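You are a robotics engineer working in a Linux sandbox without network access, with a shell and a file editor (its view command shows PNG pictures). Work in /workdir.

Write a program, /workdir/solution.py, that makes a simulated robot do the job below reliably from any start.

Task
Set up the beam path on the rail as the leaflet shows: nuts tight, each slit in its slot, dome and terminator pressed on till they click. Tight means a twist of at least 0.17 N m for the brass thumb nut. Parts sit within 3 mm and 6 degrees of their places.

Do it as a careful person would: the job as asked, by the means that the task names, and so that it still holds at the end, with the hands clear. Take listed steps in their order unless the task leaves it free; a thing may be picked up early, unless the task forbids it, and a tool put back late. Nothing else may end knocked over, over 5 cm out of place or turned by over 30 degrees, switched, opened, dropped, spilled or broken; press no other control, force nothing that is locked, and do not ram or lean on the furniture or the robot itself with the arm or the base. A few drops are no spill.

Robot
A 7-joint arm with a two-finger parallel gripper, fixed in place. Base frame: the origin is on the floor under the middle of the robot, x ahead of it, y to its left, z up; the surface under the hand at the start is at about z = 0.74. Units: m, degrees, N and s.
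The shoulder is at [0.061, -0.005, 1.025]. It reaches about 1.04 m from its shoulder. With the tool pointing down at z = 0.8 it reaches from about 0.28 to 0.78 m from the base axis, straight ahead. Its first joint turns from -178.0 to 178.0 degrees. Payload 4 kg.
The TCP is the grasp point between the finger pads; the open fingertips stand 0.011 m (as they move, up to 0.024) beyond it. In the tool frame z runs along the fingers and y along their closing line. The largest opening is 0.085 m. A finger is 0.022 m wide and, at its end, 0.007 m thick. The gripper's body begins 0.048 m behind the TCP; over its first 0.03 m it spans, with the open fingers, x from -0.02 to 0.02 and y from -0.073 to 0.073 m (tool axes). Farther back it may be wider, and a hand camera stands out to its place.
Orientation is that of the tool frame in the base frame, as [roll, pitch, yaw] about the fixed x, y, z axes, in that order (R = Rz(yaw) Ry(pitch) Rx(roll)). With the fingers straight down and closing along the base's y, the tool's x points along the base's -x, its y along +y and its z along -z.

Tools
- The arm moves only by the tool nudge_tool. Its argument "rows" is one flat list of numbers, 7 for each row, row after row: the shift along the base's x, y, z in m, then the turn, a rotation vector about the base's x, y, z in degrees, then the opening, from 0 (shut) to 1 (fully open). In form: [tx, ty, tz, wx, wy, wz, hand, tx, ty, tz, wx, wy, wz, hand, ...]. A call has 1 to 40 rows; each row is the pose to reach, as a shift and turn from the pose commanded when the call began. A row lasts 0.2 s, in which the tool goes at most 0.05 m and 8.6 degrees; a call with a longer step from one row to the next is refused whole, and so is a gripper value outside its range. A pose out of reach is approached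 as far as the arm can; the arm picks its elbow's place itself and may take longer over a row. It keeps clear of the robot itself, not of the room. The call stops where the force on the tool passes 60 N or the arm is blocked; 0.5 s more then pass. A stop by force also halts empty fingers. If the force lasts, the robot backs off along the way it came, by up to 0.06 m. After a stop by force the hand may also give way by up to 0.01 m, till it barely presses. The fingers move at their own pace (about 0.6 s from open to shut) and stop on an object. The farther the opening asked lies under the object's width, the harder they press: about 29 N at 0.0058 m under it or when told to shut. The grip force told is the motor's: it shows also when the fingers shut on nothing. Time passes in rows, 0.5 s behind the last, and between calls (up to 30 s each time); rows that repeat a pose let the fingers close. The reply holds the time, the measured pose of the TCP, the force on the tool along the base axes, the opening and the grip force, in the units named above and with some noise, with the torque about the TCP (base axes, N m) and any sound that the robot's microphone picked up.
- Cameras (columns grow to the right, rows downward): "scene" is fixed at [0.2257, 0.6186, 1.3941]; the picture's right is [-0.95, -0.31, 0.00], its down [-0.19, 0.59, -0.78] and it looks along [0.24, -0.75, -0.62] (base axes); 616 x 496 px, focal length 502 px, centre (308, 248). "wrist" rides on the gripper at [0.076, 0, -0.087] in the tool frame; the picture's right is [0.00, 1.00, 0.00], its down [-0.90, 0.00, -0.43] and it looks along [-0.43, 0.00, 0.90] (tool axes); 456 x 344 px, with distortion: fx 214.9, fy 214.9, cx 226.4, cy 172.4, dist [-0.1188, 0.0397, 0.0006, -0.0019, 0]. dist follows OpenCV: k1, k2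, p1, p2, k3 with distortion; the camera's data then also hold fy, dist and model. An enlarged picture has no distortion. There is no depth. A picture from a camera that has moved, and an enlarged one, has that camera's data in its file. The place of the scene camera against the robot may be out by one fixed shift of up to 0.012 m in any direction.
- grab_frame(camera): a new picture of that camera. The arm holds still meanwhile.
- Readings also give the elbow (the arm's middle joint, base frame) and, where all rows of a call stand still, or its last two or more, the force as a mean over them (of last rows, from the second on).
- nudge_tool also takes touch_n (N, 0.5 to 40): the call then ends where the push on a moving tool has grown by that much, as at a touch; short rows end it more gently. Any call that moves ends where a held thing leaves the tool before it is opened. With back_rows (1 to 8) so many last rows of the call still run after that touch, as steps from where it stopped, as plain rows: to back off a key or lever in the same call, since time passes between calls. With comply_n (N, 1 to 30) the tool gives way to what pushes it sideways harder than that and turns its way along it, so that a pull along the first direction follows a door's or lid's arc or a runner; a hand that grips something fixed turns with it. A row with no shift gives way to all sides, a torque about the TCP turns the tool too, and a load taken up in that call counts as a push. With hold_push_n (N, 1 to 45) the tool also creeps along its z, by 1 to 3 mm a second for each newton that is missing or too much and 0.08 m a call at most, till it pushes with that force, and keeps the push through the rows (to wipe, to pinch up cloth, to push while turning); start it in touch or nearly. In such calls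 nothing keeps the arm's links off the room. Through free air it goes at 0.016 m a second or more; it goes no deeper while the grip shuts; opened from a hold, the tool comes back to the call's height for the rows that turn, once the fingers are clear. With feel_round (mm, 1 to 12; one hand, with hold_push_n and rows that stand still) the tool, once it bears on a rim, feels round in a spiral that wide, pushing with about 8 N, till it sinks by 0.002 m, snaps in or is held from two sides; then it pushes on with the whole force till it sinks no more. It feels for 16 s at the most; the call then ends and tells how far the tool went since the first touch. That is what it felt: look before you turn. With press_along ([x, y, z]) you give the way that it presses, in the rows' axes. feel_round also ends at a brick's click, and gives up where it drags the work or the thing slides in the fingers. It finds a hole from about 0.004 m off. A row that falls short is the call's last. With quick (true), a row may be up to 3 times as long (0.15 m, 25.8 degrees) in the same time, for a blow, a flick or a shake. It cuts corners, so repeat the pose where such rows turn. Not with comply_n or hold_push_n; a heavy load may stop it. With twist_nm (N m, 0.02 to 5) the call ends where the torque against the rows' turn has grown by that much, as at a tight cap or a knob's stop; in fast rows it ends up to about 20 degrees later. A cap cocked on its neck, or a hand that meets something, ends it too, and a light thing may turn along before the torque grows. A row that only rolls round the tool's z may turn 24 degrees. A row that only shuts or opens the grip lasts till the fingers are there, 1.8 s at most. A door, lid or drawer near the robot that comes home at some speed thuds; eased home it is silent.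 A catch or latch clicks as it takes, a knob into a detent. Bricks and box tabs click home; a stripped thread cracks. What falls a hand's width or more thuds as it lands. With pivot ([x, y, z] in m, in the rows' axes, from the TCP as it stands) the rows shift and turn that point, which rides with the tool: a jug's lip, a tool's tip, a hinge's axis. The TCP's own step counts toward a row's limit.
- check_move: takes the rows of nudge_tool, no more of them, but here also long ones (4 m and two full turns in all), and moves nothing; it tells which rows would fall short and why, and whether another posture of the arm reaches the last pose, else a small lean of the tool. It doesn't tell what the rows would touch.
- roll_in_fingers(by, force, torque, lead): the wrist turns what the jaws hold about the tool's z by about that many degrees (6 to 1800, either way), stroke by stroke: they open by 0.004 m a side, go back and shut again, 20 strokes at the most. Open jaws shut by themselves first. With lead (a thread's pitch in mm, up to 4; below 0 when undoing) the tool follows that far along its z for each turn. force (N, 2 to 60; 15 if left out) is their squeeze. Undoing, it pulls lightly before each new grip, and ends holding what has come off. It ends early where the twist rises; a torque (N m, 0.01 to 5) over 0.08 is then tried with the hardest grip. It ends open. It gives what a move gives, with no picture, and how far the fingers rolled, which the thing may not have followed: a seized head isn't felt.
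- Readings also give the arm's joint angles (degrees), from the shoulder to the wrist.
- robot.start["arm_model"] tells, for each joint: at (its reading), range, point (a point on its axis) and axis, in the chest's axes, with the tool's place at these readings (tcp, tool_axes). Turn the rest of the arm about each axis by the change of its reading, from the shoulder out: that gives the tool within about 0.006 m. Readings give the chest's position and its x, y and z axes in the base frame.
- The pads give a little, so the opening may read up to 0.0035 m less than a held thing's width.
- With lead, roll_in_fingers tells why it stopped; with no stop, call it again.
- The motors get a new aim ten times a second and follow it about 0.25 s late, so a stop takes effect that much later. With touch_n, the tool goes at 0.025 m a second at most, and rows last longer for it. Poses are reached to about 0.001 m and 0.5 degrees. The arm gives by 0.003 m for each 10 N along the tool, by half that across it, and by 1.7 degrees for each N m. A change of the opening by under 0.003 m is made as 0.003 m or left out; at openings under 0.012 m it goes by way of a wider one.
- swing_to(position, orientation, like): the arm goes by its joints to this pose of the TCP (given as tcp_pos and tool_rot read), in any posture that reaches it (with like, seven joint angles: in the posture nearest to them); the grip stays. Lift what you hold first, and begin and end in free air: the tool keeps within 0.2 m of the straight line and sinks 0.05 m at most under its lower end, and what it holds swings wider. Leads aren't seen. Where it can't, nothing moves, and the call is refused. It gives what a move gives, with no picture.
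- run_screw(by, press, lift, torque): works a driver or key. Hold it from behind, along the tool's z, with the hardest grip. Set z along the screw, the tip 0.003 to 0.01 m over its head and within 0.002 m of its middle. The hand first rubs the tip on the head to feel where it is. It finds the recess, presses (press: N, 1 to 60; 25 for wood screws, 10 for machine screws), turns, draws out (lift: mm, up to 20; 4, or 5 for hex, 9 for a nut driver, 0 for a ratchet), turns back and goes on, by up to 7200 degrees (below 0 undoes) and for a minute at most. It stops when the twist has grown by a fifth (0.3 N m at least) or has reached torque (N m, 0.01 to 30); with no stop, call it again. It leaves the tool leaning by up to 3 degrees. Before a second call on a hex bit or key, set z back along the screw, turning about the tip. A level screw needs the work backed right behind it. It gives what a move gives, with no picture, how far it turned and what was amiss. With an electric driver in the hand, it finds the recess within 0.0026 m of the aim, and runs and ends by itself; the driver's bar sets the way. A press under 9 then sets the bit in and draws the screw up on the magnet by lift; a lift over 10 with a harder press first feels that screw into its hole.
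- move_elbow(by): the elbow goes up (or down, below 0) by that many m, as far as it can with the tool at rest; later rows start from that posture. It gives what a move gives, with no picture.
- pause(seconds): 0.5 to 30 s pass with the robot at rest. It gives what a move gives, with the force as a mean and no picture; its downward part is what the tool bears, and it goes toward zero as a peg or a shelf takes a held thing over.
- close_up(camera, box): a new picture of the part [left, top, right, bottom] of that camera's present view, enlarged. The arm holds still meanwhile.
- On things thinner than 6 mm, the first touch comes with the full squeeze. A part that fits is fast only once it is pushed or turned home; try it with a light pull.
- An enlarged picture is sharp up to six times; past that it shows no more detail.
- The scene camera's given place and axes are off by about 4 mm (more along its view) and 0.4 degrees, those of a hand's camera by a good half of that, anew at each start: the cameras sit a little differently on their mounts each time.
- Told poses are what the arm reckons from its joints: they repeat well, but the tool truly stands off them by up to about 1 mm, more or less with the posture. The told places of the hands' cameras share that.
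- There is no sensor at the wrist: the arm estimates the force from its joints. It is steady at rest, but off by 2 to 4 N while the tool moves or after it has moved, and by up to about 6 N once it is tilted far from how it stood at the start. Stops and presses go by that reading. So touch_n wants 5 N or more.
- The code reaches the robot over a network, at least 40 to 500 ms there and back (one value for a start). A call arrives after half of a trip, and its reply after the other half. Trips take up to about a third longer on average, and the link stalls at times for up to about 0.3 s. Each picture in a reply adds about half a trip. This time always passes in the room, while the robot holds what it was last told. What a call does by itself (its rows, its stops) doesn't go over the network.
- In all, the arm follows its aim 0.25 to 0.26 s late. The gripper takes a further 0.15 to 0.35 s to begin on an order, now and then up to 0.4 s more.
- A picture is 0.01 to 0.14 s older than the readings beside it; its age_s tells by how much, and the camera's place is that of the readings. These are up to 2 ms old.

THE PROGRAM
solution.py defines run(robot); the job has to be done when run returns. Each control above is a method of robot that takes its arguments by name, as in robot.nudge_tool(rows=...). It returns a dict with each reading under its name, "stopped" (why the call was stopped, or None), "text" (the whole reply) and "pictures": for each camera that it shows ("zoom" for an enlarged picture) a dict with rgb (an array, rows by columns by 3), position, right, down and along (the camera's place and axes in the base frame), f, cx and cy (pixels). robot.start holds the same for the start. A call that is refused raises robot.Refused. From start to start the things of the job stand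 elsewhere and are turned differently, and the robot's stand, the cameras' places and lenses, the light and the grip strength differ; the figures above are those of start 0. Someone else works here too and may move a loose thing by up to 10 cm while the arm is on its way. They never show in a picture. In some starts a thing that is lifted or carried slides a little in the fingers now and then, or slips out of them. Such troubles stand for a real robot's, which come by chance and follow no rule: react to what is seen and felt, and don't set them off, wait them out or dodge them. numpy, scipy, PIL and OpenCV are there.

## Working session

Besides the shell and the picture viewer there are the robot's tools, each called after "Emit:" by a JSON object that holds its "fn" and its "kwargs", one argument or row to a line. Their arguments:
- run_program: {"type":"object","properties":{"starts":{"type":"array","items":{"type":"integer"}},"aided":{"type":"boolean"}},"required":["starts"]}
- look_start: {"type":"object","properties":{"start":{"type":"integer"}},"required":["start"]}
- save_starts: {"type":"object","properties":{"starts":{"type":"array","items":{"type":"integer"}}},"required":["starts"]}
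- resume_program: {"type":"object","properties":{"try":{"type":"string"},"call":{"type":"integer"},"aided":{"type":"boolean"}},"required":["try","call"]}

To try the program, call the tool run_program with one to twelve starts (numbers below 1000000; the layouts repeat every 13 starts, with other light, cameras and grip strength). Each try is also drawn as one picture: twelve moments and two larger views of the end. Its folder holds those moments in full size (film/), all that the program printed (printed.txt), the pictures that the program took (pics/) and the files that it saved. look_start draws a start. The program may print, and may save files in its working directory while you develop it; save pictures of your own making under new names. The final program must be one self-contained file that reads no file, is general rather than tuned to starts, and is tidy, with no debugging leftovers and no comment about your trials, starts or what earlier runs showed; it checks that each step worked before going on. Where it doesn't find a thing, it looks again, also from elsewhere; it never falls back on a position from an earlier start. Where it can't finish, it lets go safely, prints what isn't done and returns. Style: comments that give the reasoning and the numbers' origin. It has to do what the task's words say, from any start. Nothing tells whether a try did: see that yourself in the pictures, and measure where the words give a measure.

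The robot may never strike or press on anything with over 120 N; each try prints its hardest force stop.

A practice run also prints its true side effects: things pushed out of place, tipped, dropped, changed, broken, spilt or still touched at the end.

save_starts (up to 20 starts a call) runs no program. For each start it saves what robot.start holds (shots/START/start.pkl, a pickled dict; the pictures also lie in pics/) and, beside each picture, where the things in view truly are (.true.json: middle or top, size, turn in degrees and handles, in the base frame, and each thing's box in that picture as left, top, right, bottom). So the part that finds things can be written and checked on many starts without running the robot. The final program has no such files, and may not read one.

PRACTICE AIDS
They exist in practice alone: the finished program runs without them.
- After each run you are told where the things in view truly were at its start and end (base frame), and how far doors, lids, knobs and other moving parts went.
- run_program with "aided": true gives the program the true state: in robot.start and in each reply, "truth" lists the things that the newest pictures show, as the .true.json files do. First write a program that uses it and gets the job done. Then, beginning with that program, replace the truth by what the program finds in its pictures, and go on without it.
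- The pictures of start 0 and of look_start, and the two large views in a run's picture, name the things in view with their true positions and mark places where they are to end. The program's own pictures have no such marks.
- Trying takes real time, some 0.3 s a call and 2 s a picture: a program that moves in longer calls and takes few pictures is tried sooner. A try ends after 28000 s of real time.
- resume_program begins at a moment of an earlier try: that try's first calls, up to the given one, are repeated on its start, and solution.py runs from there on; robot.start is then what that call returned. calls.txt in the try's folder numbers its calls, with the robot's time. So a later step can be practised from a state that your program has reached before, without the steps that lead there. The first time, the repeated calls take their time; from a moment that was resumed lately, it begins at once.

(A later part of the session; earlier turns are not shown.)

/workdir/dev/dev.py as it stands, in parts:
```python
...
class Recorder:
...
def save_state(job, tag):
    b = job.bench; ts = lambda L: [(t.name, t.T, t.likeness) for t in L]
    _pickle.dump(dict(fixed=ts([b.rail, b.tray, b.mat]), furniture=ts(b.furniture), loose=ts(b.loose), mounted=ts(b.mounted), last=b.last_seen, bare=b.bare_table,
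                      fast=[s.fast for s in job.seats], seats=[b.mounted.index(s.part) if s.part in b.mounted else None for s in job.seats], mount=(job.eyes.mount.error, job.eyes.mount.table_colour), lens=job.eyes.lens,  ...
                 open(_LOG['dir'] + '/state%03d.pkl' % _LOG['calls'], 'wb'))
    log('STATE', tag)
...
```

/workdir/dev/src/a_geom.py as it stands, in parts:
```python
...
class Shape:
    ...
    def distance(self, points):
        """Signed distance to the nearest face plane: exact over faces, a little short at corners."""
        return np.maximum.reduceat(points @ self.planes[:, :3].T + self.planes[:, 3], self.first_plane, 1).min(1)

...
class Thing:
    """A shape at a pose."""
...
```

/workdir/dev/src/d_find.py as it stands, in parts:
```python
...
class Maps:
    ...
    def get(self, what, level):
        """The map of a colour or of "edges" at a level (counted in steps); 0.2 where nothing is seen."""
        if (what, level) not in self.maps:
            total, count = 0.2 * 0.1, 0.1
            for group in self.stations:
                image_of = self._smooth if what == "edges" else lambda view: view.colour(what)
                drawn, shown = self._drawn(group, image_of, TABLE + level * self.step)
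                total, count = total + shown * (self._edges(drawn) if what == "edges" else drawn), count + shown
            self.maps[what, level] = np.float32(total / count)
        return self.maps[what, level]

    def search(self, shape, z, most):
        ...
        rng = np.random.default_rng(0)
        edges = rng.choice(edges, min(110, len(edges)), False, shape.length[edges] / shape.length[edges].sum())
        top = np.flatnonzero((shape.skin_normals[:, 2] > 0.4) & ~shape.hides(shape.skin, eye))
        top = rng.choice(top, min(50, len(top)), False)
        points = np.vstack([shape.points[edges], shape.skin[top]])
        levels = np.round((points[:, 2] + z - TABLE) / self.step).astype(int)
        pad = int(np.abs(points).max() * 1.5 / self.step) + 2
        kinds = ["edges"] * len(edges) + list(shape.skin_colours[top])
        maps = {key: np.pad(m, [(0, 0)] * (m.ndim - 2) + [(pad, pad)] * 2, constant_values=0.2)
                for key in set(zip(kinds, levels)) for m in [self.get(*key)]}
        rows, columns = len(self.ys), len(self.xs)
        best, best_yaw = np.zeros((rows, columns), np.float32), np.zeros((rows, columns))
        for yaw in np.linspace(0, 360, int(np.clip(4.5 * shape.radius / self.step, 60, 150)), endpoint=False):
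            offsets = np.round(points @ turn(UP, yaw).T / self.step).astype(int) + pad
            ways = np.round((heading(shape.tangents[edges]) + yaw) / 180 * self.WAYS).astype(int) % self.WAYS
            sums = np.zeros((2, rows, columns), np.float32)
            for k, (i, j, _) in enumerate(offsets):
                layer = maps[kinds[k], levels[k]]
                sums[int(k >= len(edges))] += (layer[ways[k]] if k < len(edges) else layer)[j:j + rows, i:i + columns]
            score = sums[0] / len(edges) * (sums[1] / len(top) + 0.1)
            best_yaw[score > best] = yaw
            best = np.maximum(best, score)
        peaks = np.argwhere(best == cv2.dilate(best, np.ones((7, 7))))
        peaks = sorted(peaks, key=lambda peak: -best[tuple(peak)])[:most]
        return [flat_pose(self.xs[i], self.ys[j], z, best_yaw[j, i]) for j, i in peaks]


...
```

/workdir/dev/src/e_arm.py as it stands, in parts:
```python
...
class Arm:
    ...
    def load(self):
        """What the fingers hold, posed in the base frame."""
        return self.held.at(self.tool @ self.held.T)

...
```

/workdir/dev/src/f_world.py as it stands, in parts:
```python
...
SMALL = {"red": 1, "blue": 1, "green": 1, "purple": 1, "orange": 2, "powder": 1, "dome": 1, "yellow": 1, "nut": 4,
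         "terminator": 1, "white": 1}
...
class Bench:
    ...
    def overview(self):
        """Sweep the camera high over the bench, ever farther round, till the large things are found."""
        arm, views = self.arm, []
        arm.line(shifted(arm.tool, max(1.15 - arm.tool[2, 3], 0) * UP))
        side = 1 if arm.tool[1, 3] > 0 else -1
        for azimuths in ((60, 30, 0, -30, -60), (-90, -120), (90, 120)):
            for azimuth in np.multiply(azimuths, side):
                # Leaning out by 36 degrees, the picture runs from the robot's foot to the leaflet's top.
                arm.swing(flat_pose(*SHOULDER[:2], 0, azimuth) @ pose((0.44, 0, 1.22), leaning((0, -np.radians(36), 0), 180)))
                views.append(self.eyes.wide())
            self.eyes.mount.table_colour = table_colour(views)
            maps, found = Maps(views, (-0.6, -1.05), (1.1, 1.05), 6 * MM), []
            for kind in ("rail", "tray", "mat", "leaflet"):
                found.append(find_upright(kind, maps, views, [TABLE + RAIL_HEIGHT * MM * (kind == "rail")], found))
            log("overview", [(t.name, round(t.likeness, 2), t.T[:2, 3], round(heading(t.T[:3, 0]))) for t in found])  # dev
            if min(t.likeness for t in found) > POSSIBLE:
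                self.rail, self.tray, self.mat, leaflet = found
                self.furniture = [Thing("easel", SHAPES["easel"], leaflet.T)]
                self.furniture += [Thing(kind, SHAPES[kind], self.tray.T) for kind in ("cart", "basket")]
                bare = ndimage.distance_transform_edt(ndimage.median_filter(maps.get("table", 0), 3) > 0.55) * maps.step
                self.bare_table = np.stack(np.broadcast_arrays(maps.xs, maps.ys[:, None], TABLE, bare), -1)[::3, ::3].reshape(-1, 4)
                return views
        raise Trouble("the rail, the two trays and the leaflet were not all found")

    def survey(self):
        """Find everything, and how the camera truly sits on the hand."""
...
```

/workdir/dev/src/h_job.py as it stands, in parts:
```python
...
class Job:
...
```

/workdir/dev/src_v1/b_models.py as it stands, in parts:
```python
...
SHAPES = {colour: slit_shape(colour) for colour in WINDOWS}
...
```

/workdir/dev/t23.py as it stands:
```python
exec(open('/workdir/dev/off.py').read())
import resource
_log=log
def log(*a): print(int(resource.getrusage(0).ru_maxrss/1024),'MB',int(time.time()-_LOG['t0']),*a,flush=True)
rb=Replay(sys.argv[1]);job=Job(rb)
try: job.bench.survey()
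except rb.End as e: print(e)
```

View /workdir/pics/m.png

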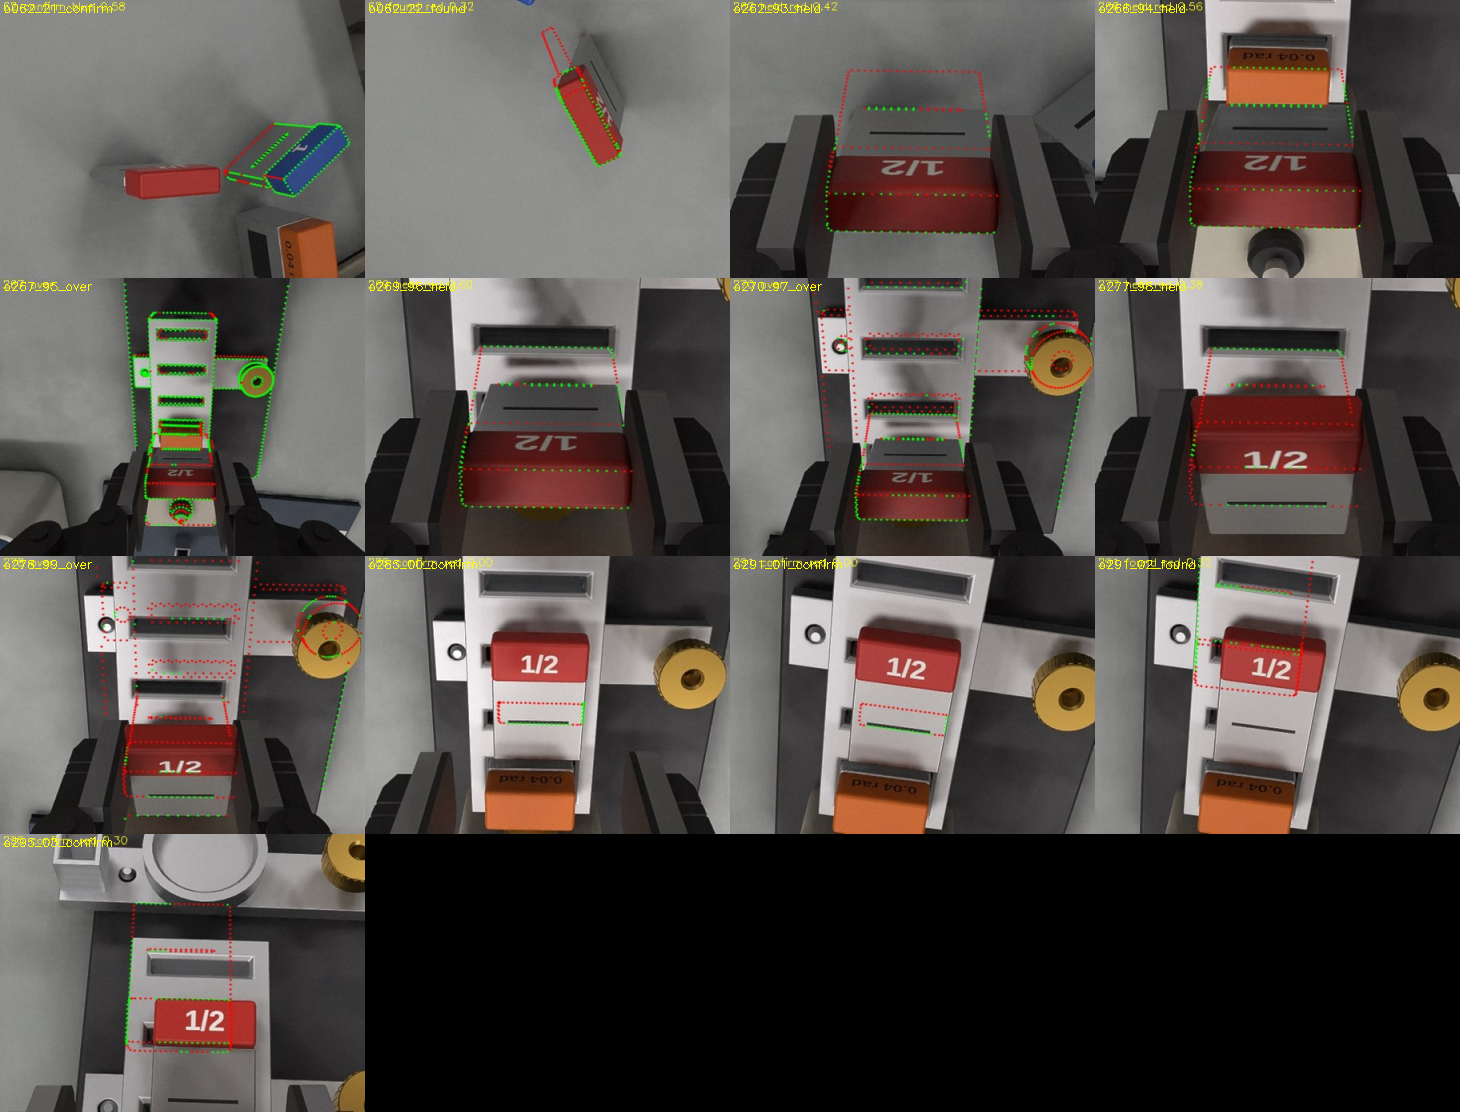

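```bash
cd /workdir; export OMP_NUM_THREADS=1 OPENBLAS_NUM_THREADS=1; cat dev/pm.py | head -60; cat dev/lay.py | head -20; python3 - <<'E'
import pickle,json,glob,numpy as np
np.set_printoptions(precision=3,suppress=True)
for n,T,s in pickle.load(open('dev/found2.pkl','rb')): print(n,T[:3,3],round(s,2),round(np.degrees(np.arccos(T[2,2]))))
for s in (2,15):
    f=sorted(glob.glob(f'shots/{s}/pics/*true.json'));d=json.load(open(f[0]));print(f[0]);d=d if isinstance(d,list) else d.get('things',d)
    for t in d[:20]: print('  ',{k:v for k,v in t.items() if k!='box'})
E
```

```text
# parametric models for dimension fitting (dev only)
import sys,json,os,glob
exec(open('/workdir/dev/src_v0/a_geom.py').read());exec(open('/workdir/dev/src_v0/b_models.py').read());exec(open('/workdir/dev/src_v0/c_view.py').read())
P=dict(fw=13,f0=-70,f1=40,fh=10,h0=-56,h1=30,hr0=3.6,hr1=3.6,
 bx=47.5,by=21,bz=48,s0=-32.5,s1=-7.5,s2=15.5,s3=38.5,sw=10.5,sn=4.2,sl=16.8,ch=1.6,
 sf1=58,dr=23.5,dz0=18,dz1=29,dri=20,dch=1.5,dfl=21,ky=48,kw=9,kz=28,ki=7,kch=1.5,
 ex0=-20,ex1=19,ey=22,ez=60,er=2.5,nr=8.5,nz=70,ni=6,nch=1.2,finx=25,finy=19,finz=56,nx=0,
 rl=217.5,ry0=-78,ry1=47,rh=15,u0=-101,u1=-5,u2=91,u3=177,sr=3,sh=23,pr=3,ph=17,
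 tx0=-217,tx1=-172,ty=30,tz=64,tr=4,lx=-192,lr=8.5,lz=71,br=4,bh=81,
 cw=5,cz=50,bl=-62,bt=1.5,bz0=34,bz1=50,c0=0)
def foot(p,y1=None,c='metal'):
    return [(c,block(-p['fw'],p['fw'],p['f0'],y1 or p['f1'],0,p['fh']))],[(circle(p['hr0'],p['fh'],0,p['h0'],12),UP,0),(circle(p['hr1'],p['fh'],0,p['h1'],12),UP,0)]
def holder(p,sg):
    s,l=foot(p);s.append(('metal',block(-p['bx'],p['bx'],-p['by'],p['by'],p['fh'],p['bz'])))
    for i in range(4):
        x=sg*p['s%d'%i];w=p['sn'] if i else p['sw'];c=p['ch']
        l+=mouth(oblong(x,0,w,p['sl'],p['bz']),oblong(x,0,w-c,p['sl']-c,p['bz']-c))
    return Shape(s,l,3)
def stage(p):
    s,l=foot(p,p['sf1']);c=p['dch'];k=p['kw'];z=p['kz']
    s+=[('metal',turned([(p['dr'],p['dz0']),(p['dr'],p['dz1'])],sides=32)),('metal',block(-k,k,p['ky']-k,p['ky']+k,p['fh'],z))]
    l+=mouth(circle(p['dri'],p['dz1'],sides=32),circle(p['dri']-c,p['dz1']-c,sides=32))+mouth(oblong(0,p['ky'],p['ki'],p['ki'],z),oblong(0,p['ky'],p['ki']-p['kch'],p['ki']-p['kch'],z-p['kch']))
    return Shape(s,l,3)
def detector(p):
    s,l=foot(p);c=p['nch']
    s+=[('dark',block(p['ex0'],p['ex1'],-p['ey'],p['ey'],p['fh'],p['ez'],p['er'])),('metal',turned([(p['nr'],p['ez']),(p['nr'],p['nz'])],p['nx'])),('metal',block(p['ex1'],p['finx'],-p['finy'],p['finy'],16,p['finz']))]
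    l+=mouth(circle(p['ni'],p['nz'],p['nx']),circle(p['ni']-c,p['nz']-c,p['nx']))
    return Shape(s,l,3)
def rail(p):
    s=[('dark',block(-p['rl'],p['rl'],p['ry0'],p['ry1'],-p['rh'],0)),('cream',block(p['tx0'],p['tx1'],-p['ty'],p['ty'],-4,p['tz'],p['tr'])),
       ('dark',turned([(p['lr'],p['tz']),(p['lr'],p['lz'])],p['lx'],0,16)),('white',turned([(p['br'],p['lz']),(p['br'],p['bh']-3),(1.5,p['bh'])],p['lx'],0,12))]
    for i in range(4):
        s+=[('metal',turned([(p['sr'],0),(p['sr'],p['sh']-0.8),(p['sr']-0.8,p['sh'])],p['u%d'%i],p['h0'],12)),('metal',turned([(p['pr'],0),(p['pr'],p['ph']-2.5),(p['pr']-1.4,p['ph'])],p['u%d'%i],p['h1'],12))]
    return Shape(s,[],4)
def screen(p):
    w=p['cw'];return Shape([('dark',block(-w,w,-w,w,p['c0'],p['cz'],0.8)),('brass',block(-p['bt'],p['bt'],p['bl'],-w,p['bz0'],p['bz1']))],[],2)
MAKE=dict(silver=lambda p:holder(p,1),teal=lambda p:holder(p,-1),stage=stage,detector=detector,rail=rail,screen=screen)
FING=Shape([('dark',block(-12,12,42,52,-30,11)*[1,s,1]) for s in (1,-1)]+[('dark',block(-14,14,40,70,-60,-12)*[1,s,1]) for s in (1,-1)]+[('dark',block(-15,15,-45,45,-90,-62))],spacing=20)
CAM=pose([0.0757,0,-0.0872],np.array([[0,1,0],[-0.903,0,-0.4297],[-0.4297,0,0.903]]).T)
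def loadpic(f):
    c=json.load(open(f[:-4]+'.json'));c['rgb']=cv2.imread(f)[...,::-1];return c
def loadviews(run,mount,sel=None,kind='zoom'):
    out=[];sh={}
    for f in sorted(glob.glob(f'/workdir/runs/{run}/pics/*_{kind}.png')):
        n=int(os.path.basename(f)[:3]);c=loadpic(f)
        if c['position'][2]>1.35 or (sel is not None and n not in sel): continue
        st=tuple(np.round(c['position'],2));v=View(c,mount,shift=sh.setdefault(st,np.zeros(3)));v.station=st;v.hand=[hand_at(v.told@inverse(CAM),85)];v.name=f'{run[:3]}/{n}';out.append(v)
    return out
def overlay(v,things,others=(),sc=1):
    im=cv2.resize(v.rgb[...,::-1],None,fx=sc,fy=sc,interpolation=cv2.INTER_CUBIC)
    for t in things:
        for tr in traces_of(t,[v],list(others)+list(things),3000):
            tr.measure(0.35*MM)
            for q,f in zip(tr.pixels,tr.found): cv2.circle(im,tuple(np.round(((q+0.5)*sc-0.5)*16).astype(int)),14,(0,255,0) if f>0.4 else (0,0,255),-1,cv2.LINE_AA,4)
    cv2.putText(im,getattr(v,'name',''),(3,12),0,0.4,(0,255,255),1);return im
def sheet(ims,cols,out='/workdir/pics/m.png'):
    h=max(i.shape[0] for i in ims);w=max(i.shape[1] for i in ims);M=np.zeros((-(-len(ims)//cols)*h,cols*w,3),np.uint8)
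    for k,i in enumerate(ims): M[k//cols*h:k//cols*h+i.shape[0],k%cols*w:k%cols*w+i.shape[1]]=i
    cv2.imwrite(out,M)
from scipy.spatial import cKDTree
import numpy as np
def _R(a):
    a=np.radians(a);return np.array([[np.cos(a),-np.sin(a),0],[np.sin(a),np.cos(a),0],[0,0,1]])
OFF={0:(0,0),2:(-.05,0),3:(0,-.05),4:(.05,.05),5:(0,-.05),6:(0,-.05),8:(.1,0),9:(0,-.05),10:(-.05,0),11:(-.05,-.05),12:(-.1,-.05)}
def room(l):
    """R,t taking layout-0 base coords to layout l"""
    l%=13
    if l in OFF: return np.eye(3),np.array([*OFF[l],0.])
    R=_R(45)
    if l==1: return R,np.array([0.648,0.168,0])-R@[0.477,-0.49,0]
    return R,np.array([0.555,0.11,0])-R@[0.42,-0.415,0]
SILVER={0:(.43,.26),1:(.085,.665),2:(.382,.267),3:(.445,.219),4:(.497,.316),5:(.431,.207),6:(.43,.21),7:(.077,.606),8:(.524,.276),9:(.45,.221),10:(.394,.271),11:(.399,.229),12:(.338,.215)}
def which(truth):
    c=[t['centre'][:2] for t in truth if t['name']=='silver slit holder'][0]
    return min(SILVER,key=lambda k:np.hypot(*(np.array(SILVER[k])-c)))
red [ 0.558 -0.471  0.741] 0.4 7
blue [ 0.504 -0.374  0.748] 0.57 0
green [ 0.383 -0.563  0.748] 0.48 1
purple [ 0.537 -0.432  0.74 ] 0.46 2
orange [ 0.427 -0.45   0.751] 0.67 1
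orange [ 0.635 -0.413  0.763] 0.45 60
powder [ 0.376 -0.386  0.749] 0.64 1
dome [ 0.367 -0.453  0.748] 0.54 0
yellow [ 0.284 -0.358  0.741] 0.48 2
nut [ 0.294 -0.393  0.749] 0.64 1
nut [ 0.277 -0.489  0.74 ] 0.64 4
nut [ 0.321 -0.544  0.748] 0.58 1
nut [ 0.283 -0.548  0.742] 0.56 9
terminator [ 0.424 -0.584  0.755] 0.5 87
white [ 0.303 -0.445  0.795] 0.3 176
shots/2/pics/000_scene.true.json
   {'name': 'alignment rail', 'centre': [0.504, -0.11, 0.788], 'size': [0.435, 0.125, 0.097], 'yaw': -92.0, 'tilt': 0, 'foot_top_z': [0.74, 0.837]}
   {'name': 'silver slit holder', 'centre': [0.382, 0.267, 0.772], 'size': [0.096, 0.11, 0.048], 'yaw': -86.0, 'tilt': 0, 'foot_top_z': [0.748, 0.796]}
   {'name': 'sample stage', 'centre': [0.399, 0.165, 0.762], 'size': [0.047, 0.128, 0.029], 'yaw': -86.0, 'tilt': 0, 'foot_top_z': [0.748, 0.777]}
   {'name': 'teal slit holder', 'centre': [0.532, 0.279, 0.772], 'size': [0.096, 0.11, 0.048], 'yaw': -86.0, 'tilt': 0, 'foot_top_z': [0.748, 0.796]}
   {'name': 'strip detector', 'centre': [0.539, 0.175, 0.783], 'size': [0.046, 0.11, 0.07], 'yaw': -86.0, 'tilt': 0, 'foot_top_z': [0.748, 0.818]}
   {'name': 'brass scatter screen', 'centre': [0.479, 0.222, 0.774], 'size': [0.01, 0.067, 0.05], 'yaw': -86.0, 'tilt': 2, 'foot_top_z': [0.748, 0.8]}
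   {'name': 'orange foil cassette', 'centre': [0.603, -0.416, 0.763], 'size': [0.016, 0.03, 0.046], 'yaw': -80.0, 'tilt': 0, 'foot_top_z': [0.74, 0.786]}
   {'name': 'red divergence slit', 'centre': [0.562, -0.469, 0.763], 'size': [0.009, 0.03, 0.046], 'yaw': 86.0, 'tilt': 0, 'foot_top_z': [0.74, 0.786]}
   {'name': 'yellow beam mask', 'centre': [0.283, -0.357, 0.763], 'size': [0.009, 0.03, 0.046], 'yaw': 117.0, 'tilt': 0, 'foot_top_z': [0.74, 0.786]}
   {'name': 'blue guard slit', 'centre': [0.504, -0.374, 0.771], 'size': [0.009, 0.03, 0.046], 'yaw': 35.0, 'tilt': 0, 'foot_top_z': [0.748, 0.794]}
   {'name': 'green receiving slit', 'centre': [0.383, -0.565, 0.771], 'size': [0.009, 0.03, 0.046], 'yaw': -66.0, 'tilt': 0, 'foot_top_z': [0.748, 0.794]}
   {'name': 'white beta filter', 'centre': [0.549, -0.496, 0.763], 'size': [0.009, 0.03, 0.046], 'yaw': 78.0, 'tilt': 0, 'foot_top_z': [0.74, 0.786]}
   {'name': 'purple attenuator', 'centre': [0.538, -0.432, 0.763], 'size': [0.009, 0.03, 0.046], 'yaw': 161.0, 'tilt': 0, 'foot_top_z': [0.74, 0.786]}
   {'name': 'orange foil cassette', 'centre': [0.427, -0.45, 0.774], 'size': [0.016, 0.03, 0.046], 'yaw': -90.0, 'tilt': 0, 'foot_top_z': [0.751, 0.797]}
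   {'name': 'pink powder mount', 'centre': [0.376, -0.387, 0.755], 'size': [0.036, 0.035, 0.014], 'yaw': 165.0, 'tilt': 0, 'foot_top_z': [0.748, 0.762]}
   {'name': 'brass thumb nut', 'centre': [0.293, -0.394, 0.755], 'size': [0.025, 0.025, 0.015], 'yaw': -85.0, 'tilt': 0, 'foot_top_z': [0.748, 0.763]}
shots/15/pics/000_scene.true.json
   {'name': 'alignment rail', 'centre': [0.504, -0.11, 0.788], 'size': [0.435, 0.125, 0.097], 'yaw': -92.0, 'tilt': 0, 'foot_top_z': [0.74, 0.837]}
   {'name': 'silver slit holder', 'centre': [0.382, 0.267, 0.772], 'size': [0.096, 0.11, 0.048], 'yaw': -86.0, 'tilt': 0, 'foot_top_z': [0.748, 0.796]}
   {'name': 'sample stage', 'centre': [0.399, 0.165, 0.762], 'size': [0.047, 0.128, 0.029], 'yaw': -86.0, 'tilt': 0, 'foot_top_z': [0.748, 0.777]}
   {'name': 'teal slit holder', 'centre': [0.532, 0.279, 0.772], 'size': [0.096, 0.11, 0.048], 'yaw': -86.0, 'tilt': 0, 'foot_top_z': [0.748, 0.796]}
   {'name': 'strip detector', 'centre': [0.539, 0.175, 0.783], 'size': [0.046, 0.11, 0.07], 'yaw': -86.0, 'tilt': 0, 'foot_top_z': [0.748, 0.818]}
   {'name': 'brass scatter screen', 'centre': [0.479, 0.222, 0.774], 'size': [0.01, 0.067, 0.05], 'yaw': -86.0, 'tilt': 2, 'foot_top_z': [0.748, 0.8]}
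   {'name': 'orange foil cassette', 'centre': [0.603, -0.416, 0.763], 'size': [0.016, 0.03, 0.046], 'yaw': -80.0, 'tilt': 0, 'foot_top_z': [0.74, 0.786]}
   {'name': 'red divergence slit', 'centre': [0.562, -0.469, 0.763], 'size': [0.009, 0.03, 0.046], 'yaw': 86.0, 'tilt': 0, 'foot_top_z': [0.74, 0.786]}
   {'name': 'yellow beam mask', 'centre': [0.283, -0.357, 0.763], 'size': [0.009, 0.03, 0.046], 'yaw': 117.0, 'tilt': 0, 'foot_top_z': [0.74, 0.786]}
   {'name': 'blue guard slit', 'centre': [0.504, -0.374, 0.771], 'size': [0.009, 0.03, 0.046], 'yaw': 35.0, 'tilt': 0, 'foot_top_z': [0.748, 0.794]}
   {'name': 'green receiving slit', 'centre': [0.383, -0.565, 0.771], 'size': [0.009, 0.03, 0.046], 'yaw': -66.0, 'tilt': 0, 'foot_top_z': [0.748, 0.794]}
   {'name': 'white beta filter', 'centre': [0.549, -0.496, 0.763], 'size': [0.009, 0.03, 0.046], 'yaw': 78.0, 'tilt': 0, 'foot_top_z': [0.74, 0.786]}
   {'name': 'purple attenuator', 'centre': [0.538, -0.432, 0.763], 'size': [0.009, 0.03, 0.046], 'yaw': 161.0, 'tilt': 0, 'foot_top_z': [0.74, 0.786]}
   {'name': 'orange foil cassette', 'centre': [0.427, -0.45, 0.774], 'size': [0.016, 0.03, 0.046], 'yaw': -90.0, 'tilt': 0, 'foot_top_z': [0.751, 0.797]}
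   {'name': 'pink powder mount', 'centre': [0.376, -0.387, 0.755], 'size': [0.036, 0.035, 0.014], 'yaw': 165.0, 'tilt': 0, 'foot_top_z': [0.748, 0.762]}
   {'name': 'brass thumb nut', 'centre': [0.293, -0.394, 0.755], 'size': [0.025, 0.025, 0.015], 'yaw': -85.0, 'tilt': 0, 'foot_top_z': [0.748, 0.763]}
```

```bash
cd /workdir; export OMP_NUM_THREADS=1 OPENBLAS_NUM_THREADS=1; cat >> dev/off.py <<'E'
NAMES={'orange foil':'orange','red div':'red','yellow beam':'yellow','blue guard':'blue','green rec':'green','white beta':'white','purple att':'purple','pink powder':'powder','brass thumb':'nut',
       'silver slit':'silver','sample stage':'stage','teal slit':'teal','strip det':'detector','brass scatter':'screen','alignment rail':'rail'}
def truth(L):
    """(kind, centre, yaw, tilt) of what the true files list for a layout"""
    out=[]
    for f in sorted(glob.glob(f'/workdir/shots/{L%13}/pics/*true.json')+glob.glob(f'/workdir/shots/{L%13+13}/pics/*true.json')):
        d=json.load(open(f));d=d if isinstance(d,list) else d.get('things',d)
        for t in d:
            k=[v for n,v in NAMES.items() if t['name'].startswith(n)]
            if k and 'centre' in t and not any(o[0]==k[0] and np.linalg.norm(o[1]-t['centre'])<0.004 for o in out): out.append((k[0],np.array(t['centre']),t.get('yaw',0),t.get('tilt',0)))
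    return out
E
cat > dev/t24.py <<'E'
exec(open('/workdir/dev/off.py').read())
for L in range(13):
    tr=truth(L);fo=[Thing(n,SHAPES[n],T) for n,T,s in pickle.load(open(f'/workdir/dev/found{L}.pkl','rb'))]
    print(L,len(tr),[(k,round(t),round(min([np.linalg.norm(f.centre-c) for f in fo if f.name==k],default=0)*1000,1)) for k,c,y,t in tr if k in SMALL])
E
python3 dev/t24.py; python3 -c "import matplotlib; print(matplotlib.__version__)"; ls runs/009_start13 | head; cat dev/t8.py | head -30; grep -n "def survey" -A14 dev/pm.py
```

```text
0 16 [('orange', 0, np.float64(3.5)), ('red', 90, np.float64(0.5)), ('yellow', 0, np.float64(1.3)), ('blue', 0, np.float64(14.5)), ('green', 0, np.float64(1.9)), ('white', 0, np.float64(1.3)), ('purple', 0, np.float64(1.0)), ('orange', 0, np.float64(0.3)), ('powder', 15, np.float64(0.9)), ('nut', 11, np.float64(1.0))]
1 16 [('orange', 90, np.float64(0.2)), ('red', 0, np.float64(0.8)), ('yellow', 0, np.float64(1.4)), ('blue', 0, np.float64(0.7)), ('green', 85, np.float64(31.7)), ('white', 33, np.float64(1.0)), ('purple', 0, np.float64(0.8)), ('orange', 0, np.float64(4.3)), ('powder', 0, np.float64(1.1)), ('nut', 11, np.float64(0.5))]
2 16 [('orange', 0, np.float64(16.9)), ('red', 0, np.float64(2.1)), ('yellow', 0, np.float64(1.0)), ('blue', 0, np.float64(0.6)), ('green', 0, np.float64(1.3)), ('white', 0, np.float64(251.9)), ('purple', 0, np.float64(0.6)), ('orange', 0, np.float64(0.6)), ('powder', 0, np.float64(1.0)), ('nut', 0, np.float64(1.4))]
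3 16 [('orange', 0, np.float64(1.4)), ('red', 0, np.float64(1.9)), ('yellow', 0, np.float64(3.6)), ('blue', 0, np.float64(1.9)), ('green', 0, np.float64(1.6)), ('white', 69, np.float64(1.8)), ('purple', 0, np.float64(1.3)), ('orange', 0, np.float64(1.5)), ('powder', 0, np.float64(1.9)), ('nut', 0, np.float64(4.2))]
4 16 [('orange', 0, np.float64(0.2)), ('red', 0, np.float64(0.7)), ('yellow', 0, np.float64(1.1)), ('blue', 0, np.float64(0.7)), ('green', 90, np.float64(5.5)), ('white', 0, np.float64(0.2)), ('purple', 0, np.float64(0.2)), ('orange', 71, np.float64(2.1)), ('powder', 0, np.float64(3.2)), ('nut', 55, np.float64(0.6))]
5 16 [('orange', 0, np.float64(0.6)), ('red', 0, np.float64(4.9)), ('yellow', 0, np.float64(2.6)), ('blue', 0, np.float64(3.2)), ('green', 0, np.float64(0.6)), ('white', 0, np.float64(269.6)), ('purple', 0, np.float64(0.4)), ('orange', 0, np.float64(0.3)), ('powder', 0, np.float64(0.9)), ('nut', 11, np.float64(0.4))]
6 16 [('orange', 0, np.float64(0.7)), ('red', 0, np.float64(0.9)), ('yellow', 0, np.float64(1.2)), ('blue', 0, np.float64(1.0)), ('green', 0, np.float64(1.2)), ('white', 0, np.float64(267.5)), ('purple', 85, np.float64(0.8)), ('orange', 0, np.float64(1.5)), ('powder', 0, np.float64(1.2)), ('nut', 0, np.float64(1.6))]
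7 16 [('orange', 90, np.float64(1.5)), ('red', 0, np.float64(1.1)), ('yellow', 85, np.float64(1.8)), ('blue', 0, np.float64(0.9)), ('green', 0, np.float64(1.9)), ('white', 0, np.float64(0.8)), ('purple', 23, np.float64(15.5)), ('orange', 0, np.float64(1.4)), ('powder', 0, np.float64(0.6)), ('nut', 12, np.float64(1.2))]
8 16 [('orange', 90, np.float64(1.0)), ('red', 0, np.float64(1.3)), ('yellow', 0, np.float64(0.3)), ('blue', 0, np.float64(2.6)), ('green', 85, np.float64(0.6)), ('white', 0, np.float64(1.0)), ('purple', 0, np.float64(0.9)), ('orange', 0, np.float64(0.6)), ('powder', 0, np.float64(0.9)), ('nut', 0, np.float64(1.3))]
9 16 [('orange', 0, np.float64(0.4)), ('red', 15, np.float64(0.8)), ('yellow', 0, np.float64(0.7)), ('blue', 52, np.float64(0.6)), ('green', 0, np.float64(0.5)), ('white', 0, np.float64(0.7)), ('purple', 0, np.float64(0.6)), ('orange', 0, np.float64(0.4)), ('powder', 0, np.float64(2.8)), ('nut', 12, np.float64(0.4))]
10 16 [('orange', 74, np.float64(0.7)), ('red', 0, np.float64(0.7)), ('yellow', 0, np.float64(0.5)), ('blue', 0, np.float64(0.7)), ('green', 85, np.float64(0.7)), ('white', 0, np.float64(0.7)), ('purple', 0, np.float64(0.5)), ('orange', 0, np.float64(0.5)), ('powder', 0, np.float64(0.8)), ('nut', 0, np.float64(0.9))]
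11 16 [('orange', 0, np.float64(1.5)), ('red', 0, np.float64(0.9)), ('yellow', 21, np.float64(0.4)), ('blue', 0, np.float64(1.0)), ('green', 0, np.float64(0.6)), ('white', 0, np.float64(257.7)), ('purple', 0, np.float64(0.5)), ('orange', 0, np.float64(7.0)), ('powder', 0, np.float64(0.9)), ('nut', 11, np.float64(0.7))]
12 16 [('orange', 90, np.float64(0.6)), ('red', 85, np.float64(18.5)), ('yellow', 0, np.float64(0.2)), ('blue', 0, np.float64(0.4)), ('green', 0, np.float64(0.5)), ('white', 0, np.float64(0.2)), ('purple', 85, np.float64(1.9)), ('orange', 0, np.float64(8.0)), ('powder', 0, np.float64(0.9)), ('nut', 0, np.float64(1.3))]
calls.log
calls.pkl
calls.txt
film
film.png
log.txt
pics
printed.txt
solution.py
from pm import *
np.set_printoptions(precision=3,suppress=True,linewidth=200)
for l in range(13):
    m,V,T=survey(l);tr=truth(l);w=[t for t in tr if 'white' in t['name']]
    print(l,len(tr),[(t['centre'],t['tilt']) for t in w])
    def stat(p):
        o=[]
        for v in V:
            if v.shows(p,0.004):
                v.colour('dark');c=sample(cv2.blur(v._colours['rgb'],(5,5)),v.project(p));o.append([c[0]/c[1],c[2]/c[1],c.max()])
        return np.array(o)[::max(1,len(o)//3)][:3].ravel()
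    if w and w[0]['tilt']==0: print('   cap ',stat(np.array(w[0]['centre'])+[0,0,.023]))
    print('   tray',stat(apply(T.T,[-0.05,0.03,0.008])),' table',stat(apply(T.T,[0.13,0.09,0.0])))
147:def survey(l):
148-    import pickle
149-    P0,Ts,Es=pickle.load(open('/workdir/dev/t4b.pkl','rb'));m=Mount(2.3*MM,.25);m.error=Es[l];balance(l,m);V=loadviews(RUN[l],m)
150-    T=Thing('tray',tray(P0),Ts[l]);fit([T],V,(1,.6,.5),[spread((3,3,.001),(.001,.001,2))],mounts=[m]);return m,V,T
151-
152-exec(open('/workdir/dev/src_v0/d_find.py').read())
153-WIN=dict(red=(17,18),blue=(16.7,18.3),yellow=(13,22),green=(14.5,20.5),white=(13,22),purple=(13,22))
154-for c_,(a_,b_) in WIN.items(): P['w0'+c_]=a_;P['w1'+c_]=b_
155-def slit(p,colour,wide=False):
156-    t,c,wy,w0,w1=(p['ot'],p['oct'],p['owy'],p['ow0'],p['ow1']) if wide else (p['pt'],p['ct'],p['wy'],p['w0'+colour],p['w1'+colour])
157-    return Shape([(colour,block(-c,c,-p['cy'],p['cy'],p['cz0'],46,p['cr'])),('grey',block(-t,t,-p['pw'],p['pw'],p['pb'],p['cz0']))],
158-      patches=[('dark' if w1-w0>3 else 'grey',[[s*t,-wy,w0],[s*t,wy,w0],[s*t,wy,w1],[s*t,-wy,w1]],[s,0,0]) for s in (1,-1)])Traceback (most recent call last):
  File "<string>", line 1, in <module>
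    import matplotlib; print(matplotlib.__version__)
    ^^^^^^^^^^^^^^^^^
ModuleNotFoundError: No module named 'matplotlib'
```

```bash
cd /workdir; export OMP_NUM_THREADS=1 OPENBLAS_NUM_THREADS=1; cp -r dev/src dev/src_v2; python3 - <<'E'
import re
def sub(f,a,b,n=1):
    s=open(f).read();assert s.count(a)>=1,(f,a);open(f,'w').write(s.replace(a,b) if n==0 else s.replace(a,b,n))
sub('dev/src/a_geom.py','return np.maximum.reduceat(points @ self.planes[:, :3].T + self.planes[:, 3], self.first_plane, 1).min(1)',
 'return functools.reduce(np.minimum, ((points @ planes[:, :3].T + planes[:, 3]).max(1) for planes in self.hulls))')
f='dev/src/d_find.py'
sub(f,'"""The map of a colour or of "edges" at a level (counted in steps); 0.2 where nothing is seen."""','"""The map (in percent) of a colour or of "edges" at a level (counted in steps); 20 where nothing is seen."""')
sub(f,'np.float32(total / count)','np.uint8(100 * total / count + 0.5)')
sub(f,'constant_values=0.2','constant_values=20')
sub(f,'sums = np.zeros((2, rows, columns), np.float32)','sums = np.zeros((2, rows, columns), np.uint16)')
sub(f,'score = sums[0] / len(edges) * (sums[1] / len(top) + 0.1)','score = sums[0] / np.float32(len(edges)) * (sums[1] / np.float32(len(top)) + 10)')
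sub('dev/src/f_world.py','3) > 0.55) * maps.step','3) > 55) * maps.step')
E
cat > dev/x_survey.py <<'E'
def run(robot):
    job = Job(Recorder(robot)); job.bench.take_stock = lambda *a: None
    job.bench.survey(); save_state(job, 'survey')
E
timeout 560 python3 dev/t23.py 016_start30 | cut -c1-150 | sed -n '1,3p;14p;18p;24,26p'; python3 dev/build.py dev dev/x_survey.py
```

```text
283 MB 4 overview [('rail', 0.36, array([ 0.615, -0.061]), -91), ('tray', 0.48, array([ 0.499, -0.426]), 0), ('mat', 0.32, array([0.57, 0.27]), -1), (
283 MB 4   elbow 0.023867028391308942 [ 27.9  32.7  26.   73.7 -28.4  76.4 -79. ]
341 MB 6 mount [-0.1 -0.6  2.2] [-0.238 -0.444 -0.099]
637 MB 15   candidates red [0.29, 0.48]
824 MB 24   candidates orange [0.7, 0.73, 0.24]
880 MB 40   candidates white [0.6, 0.28, 0.29, 0.2, 0.59]
880 MB 41 found red 0.4972563790916729 [ 0.627 -0.366  0.763] tilt 2
880 MB 42 found blue 0.3384748569738055 [ 0.686 -0.375  0.763] tilt 12
2247 lines
```

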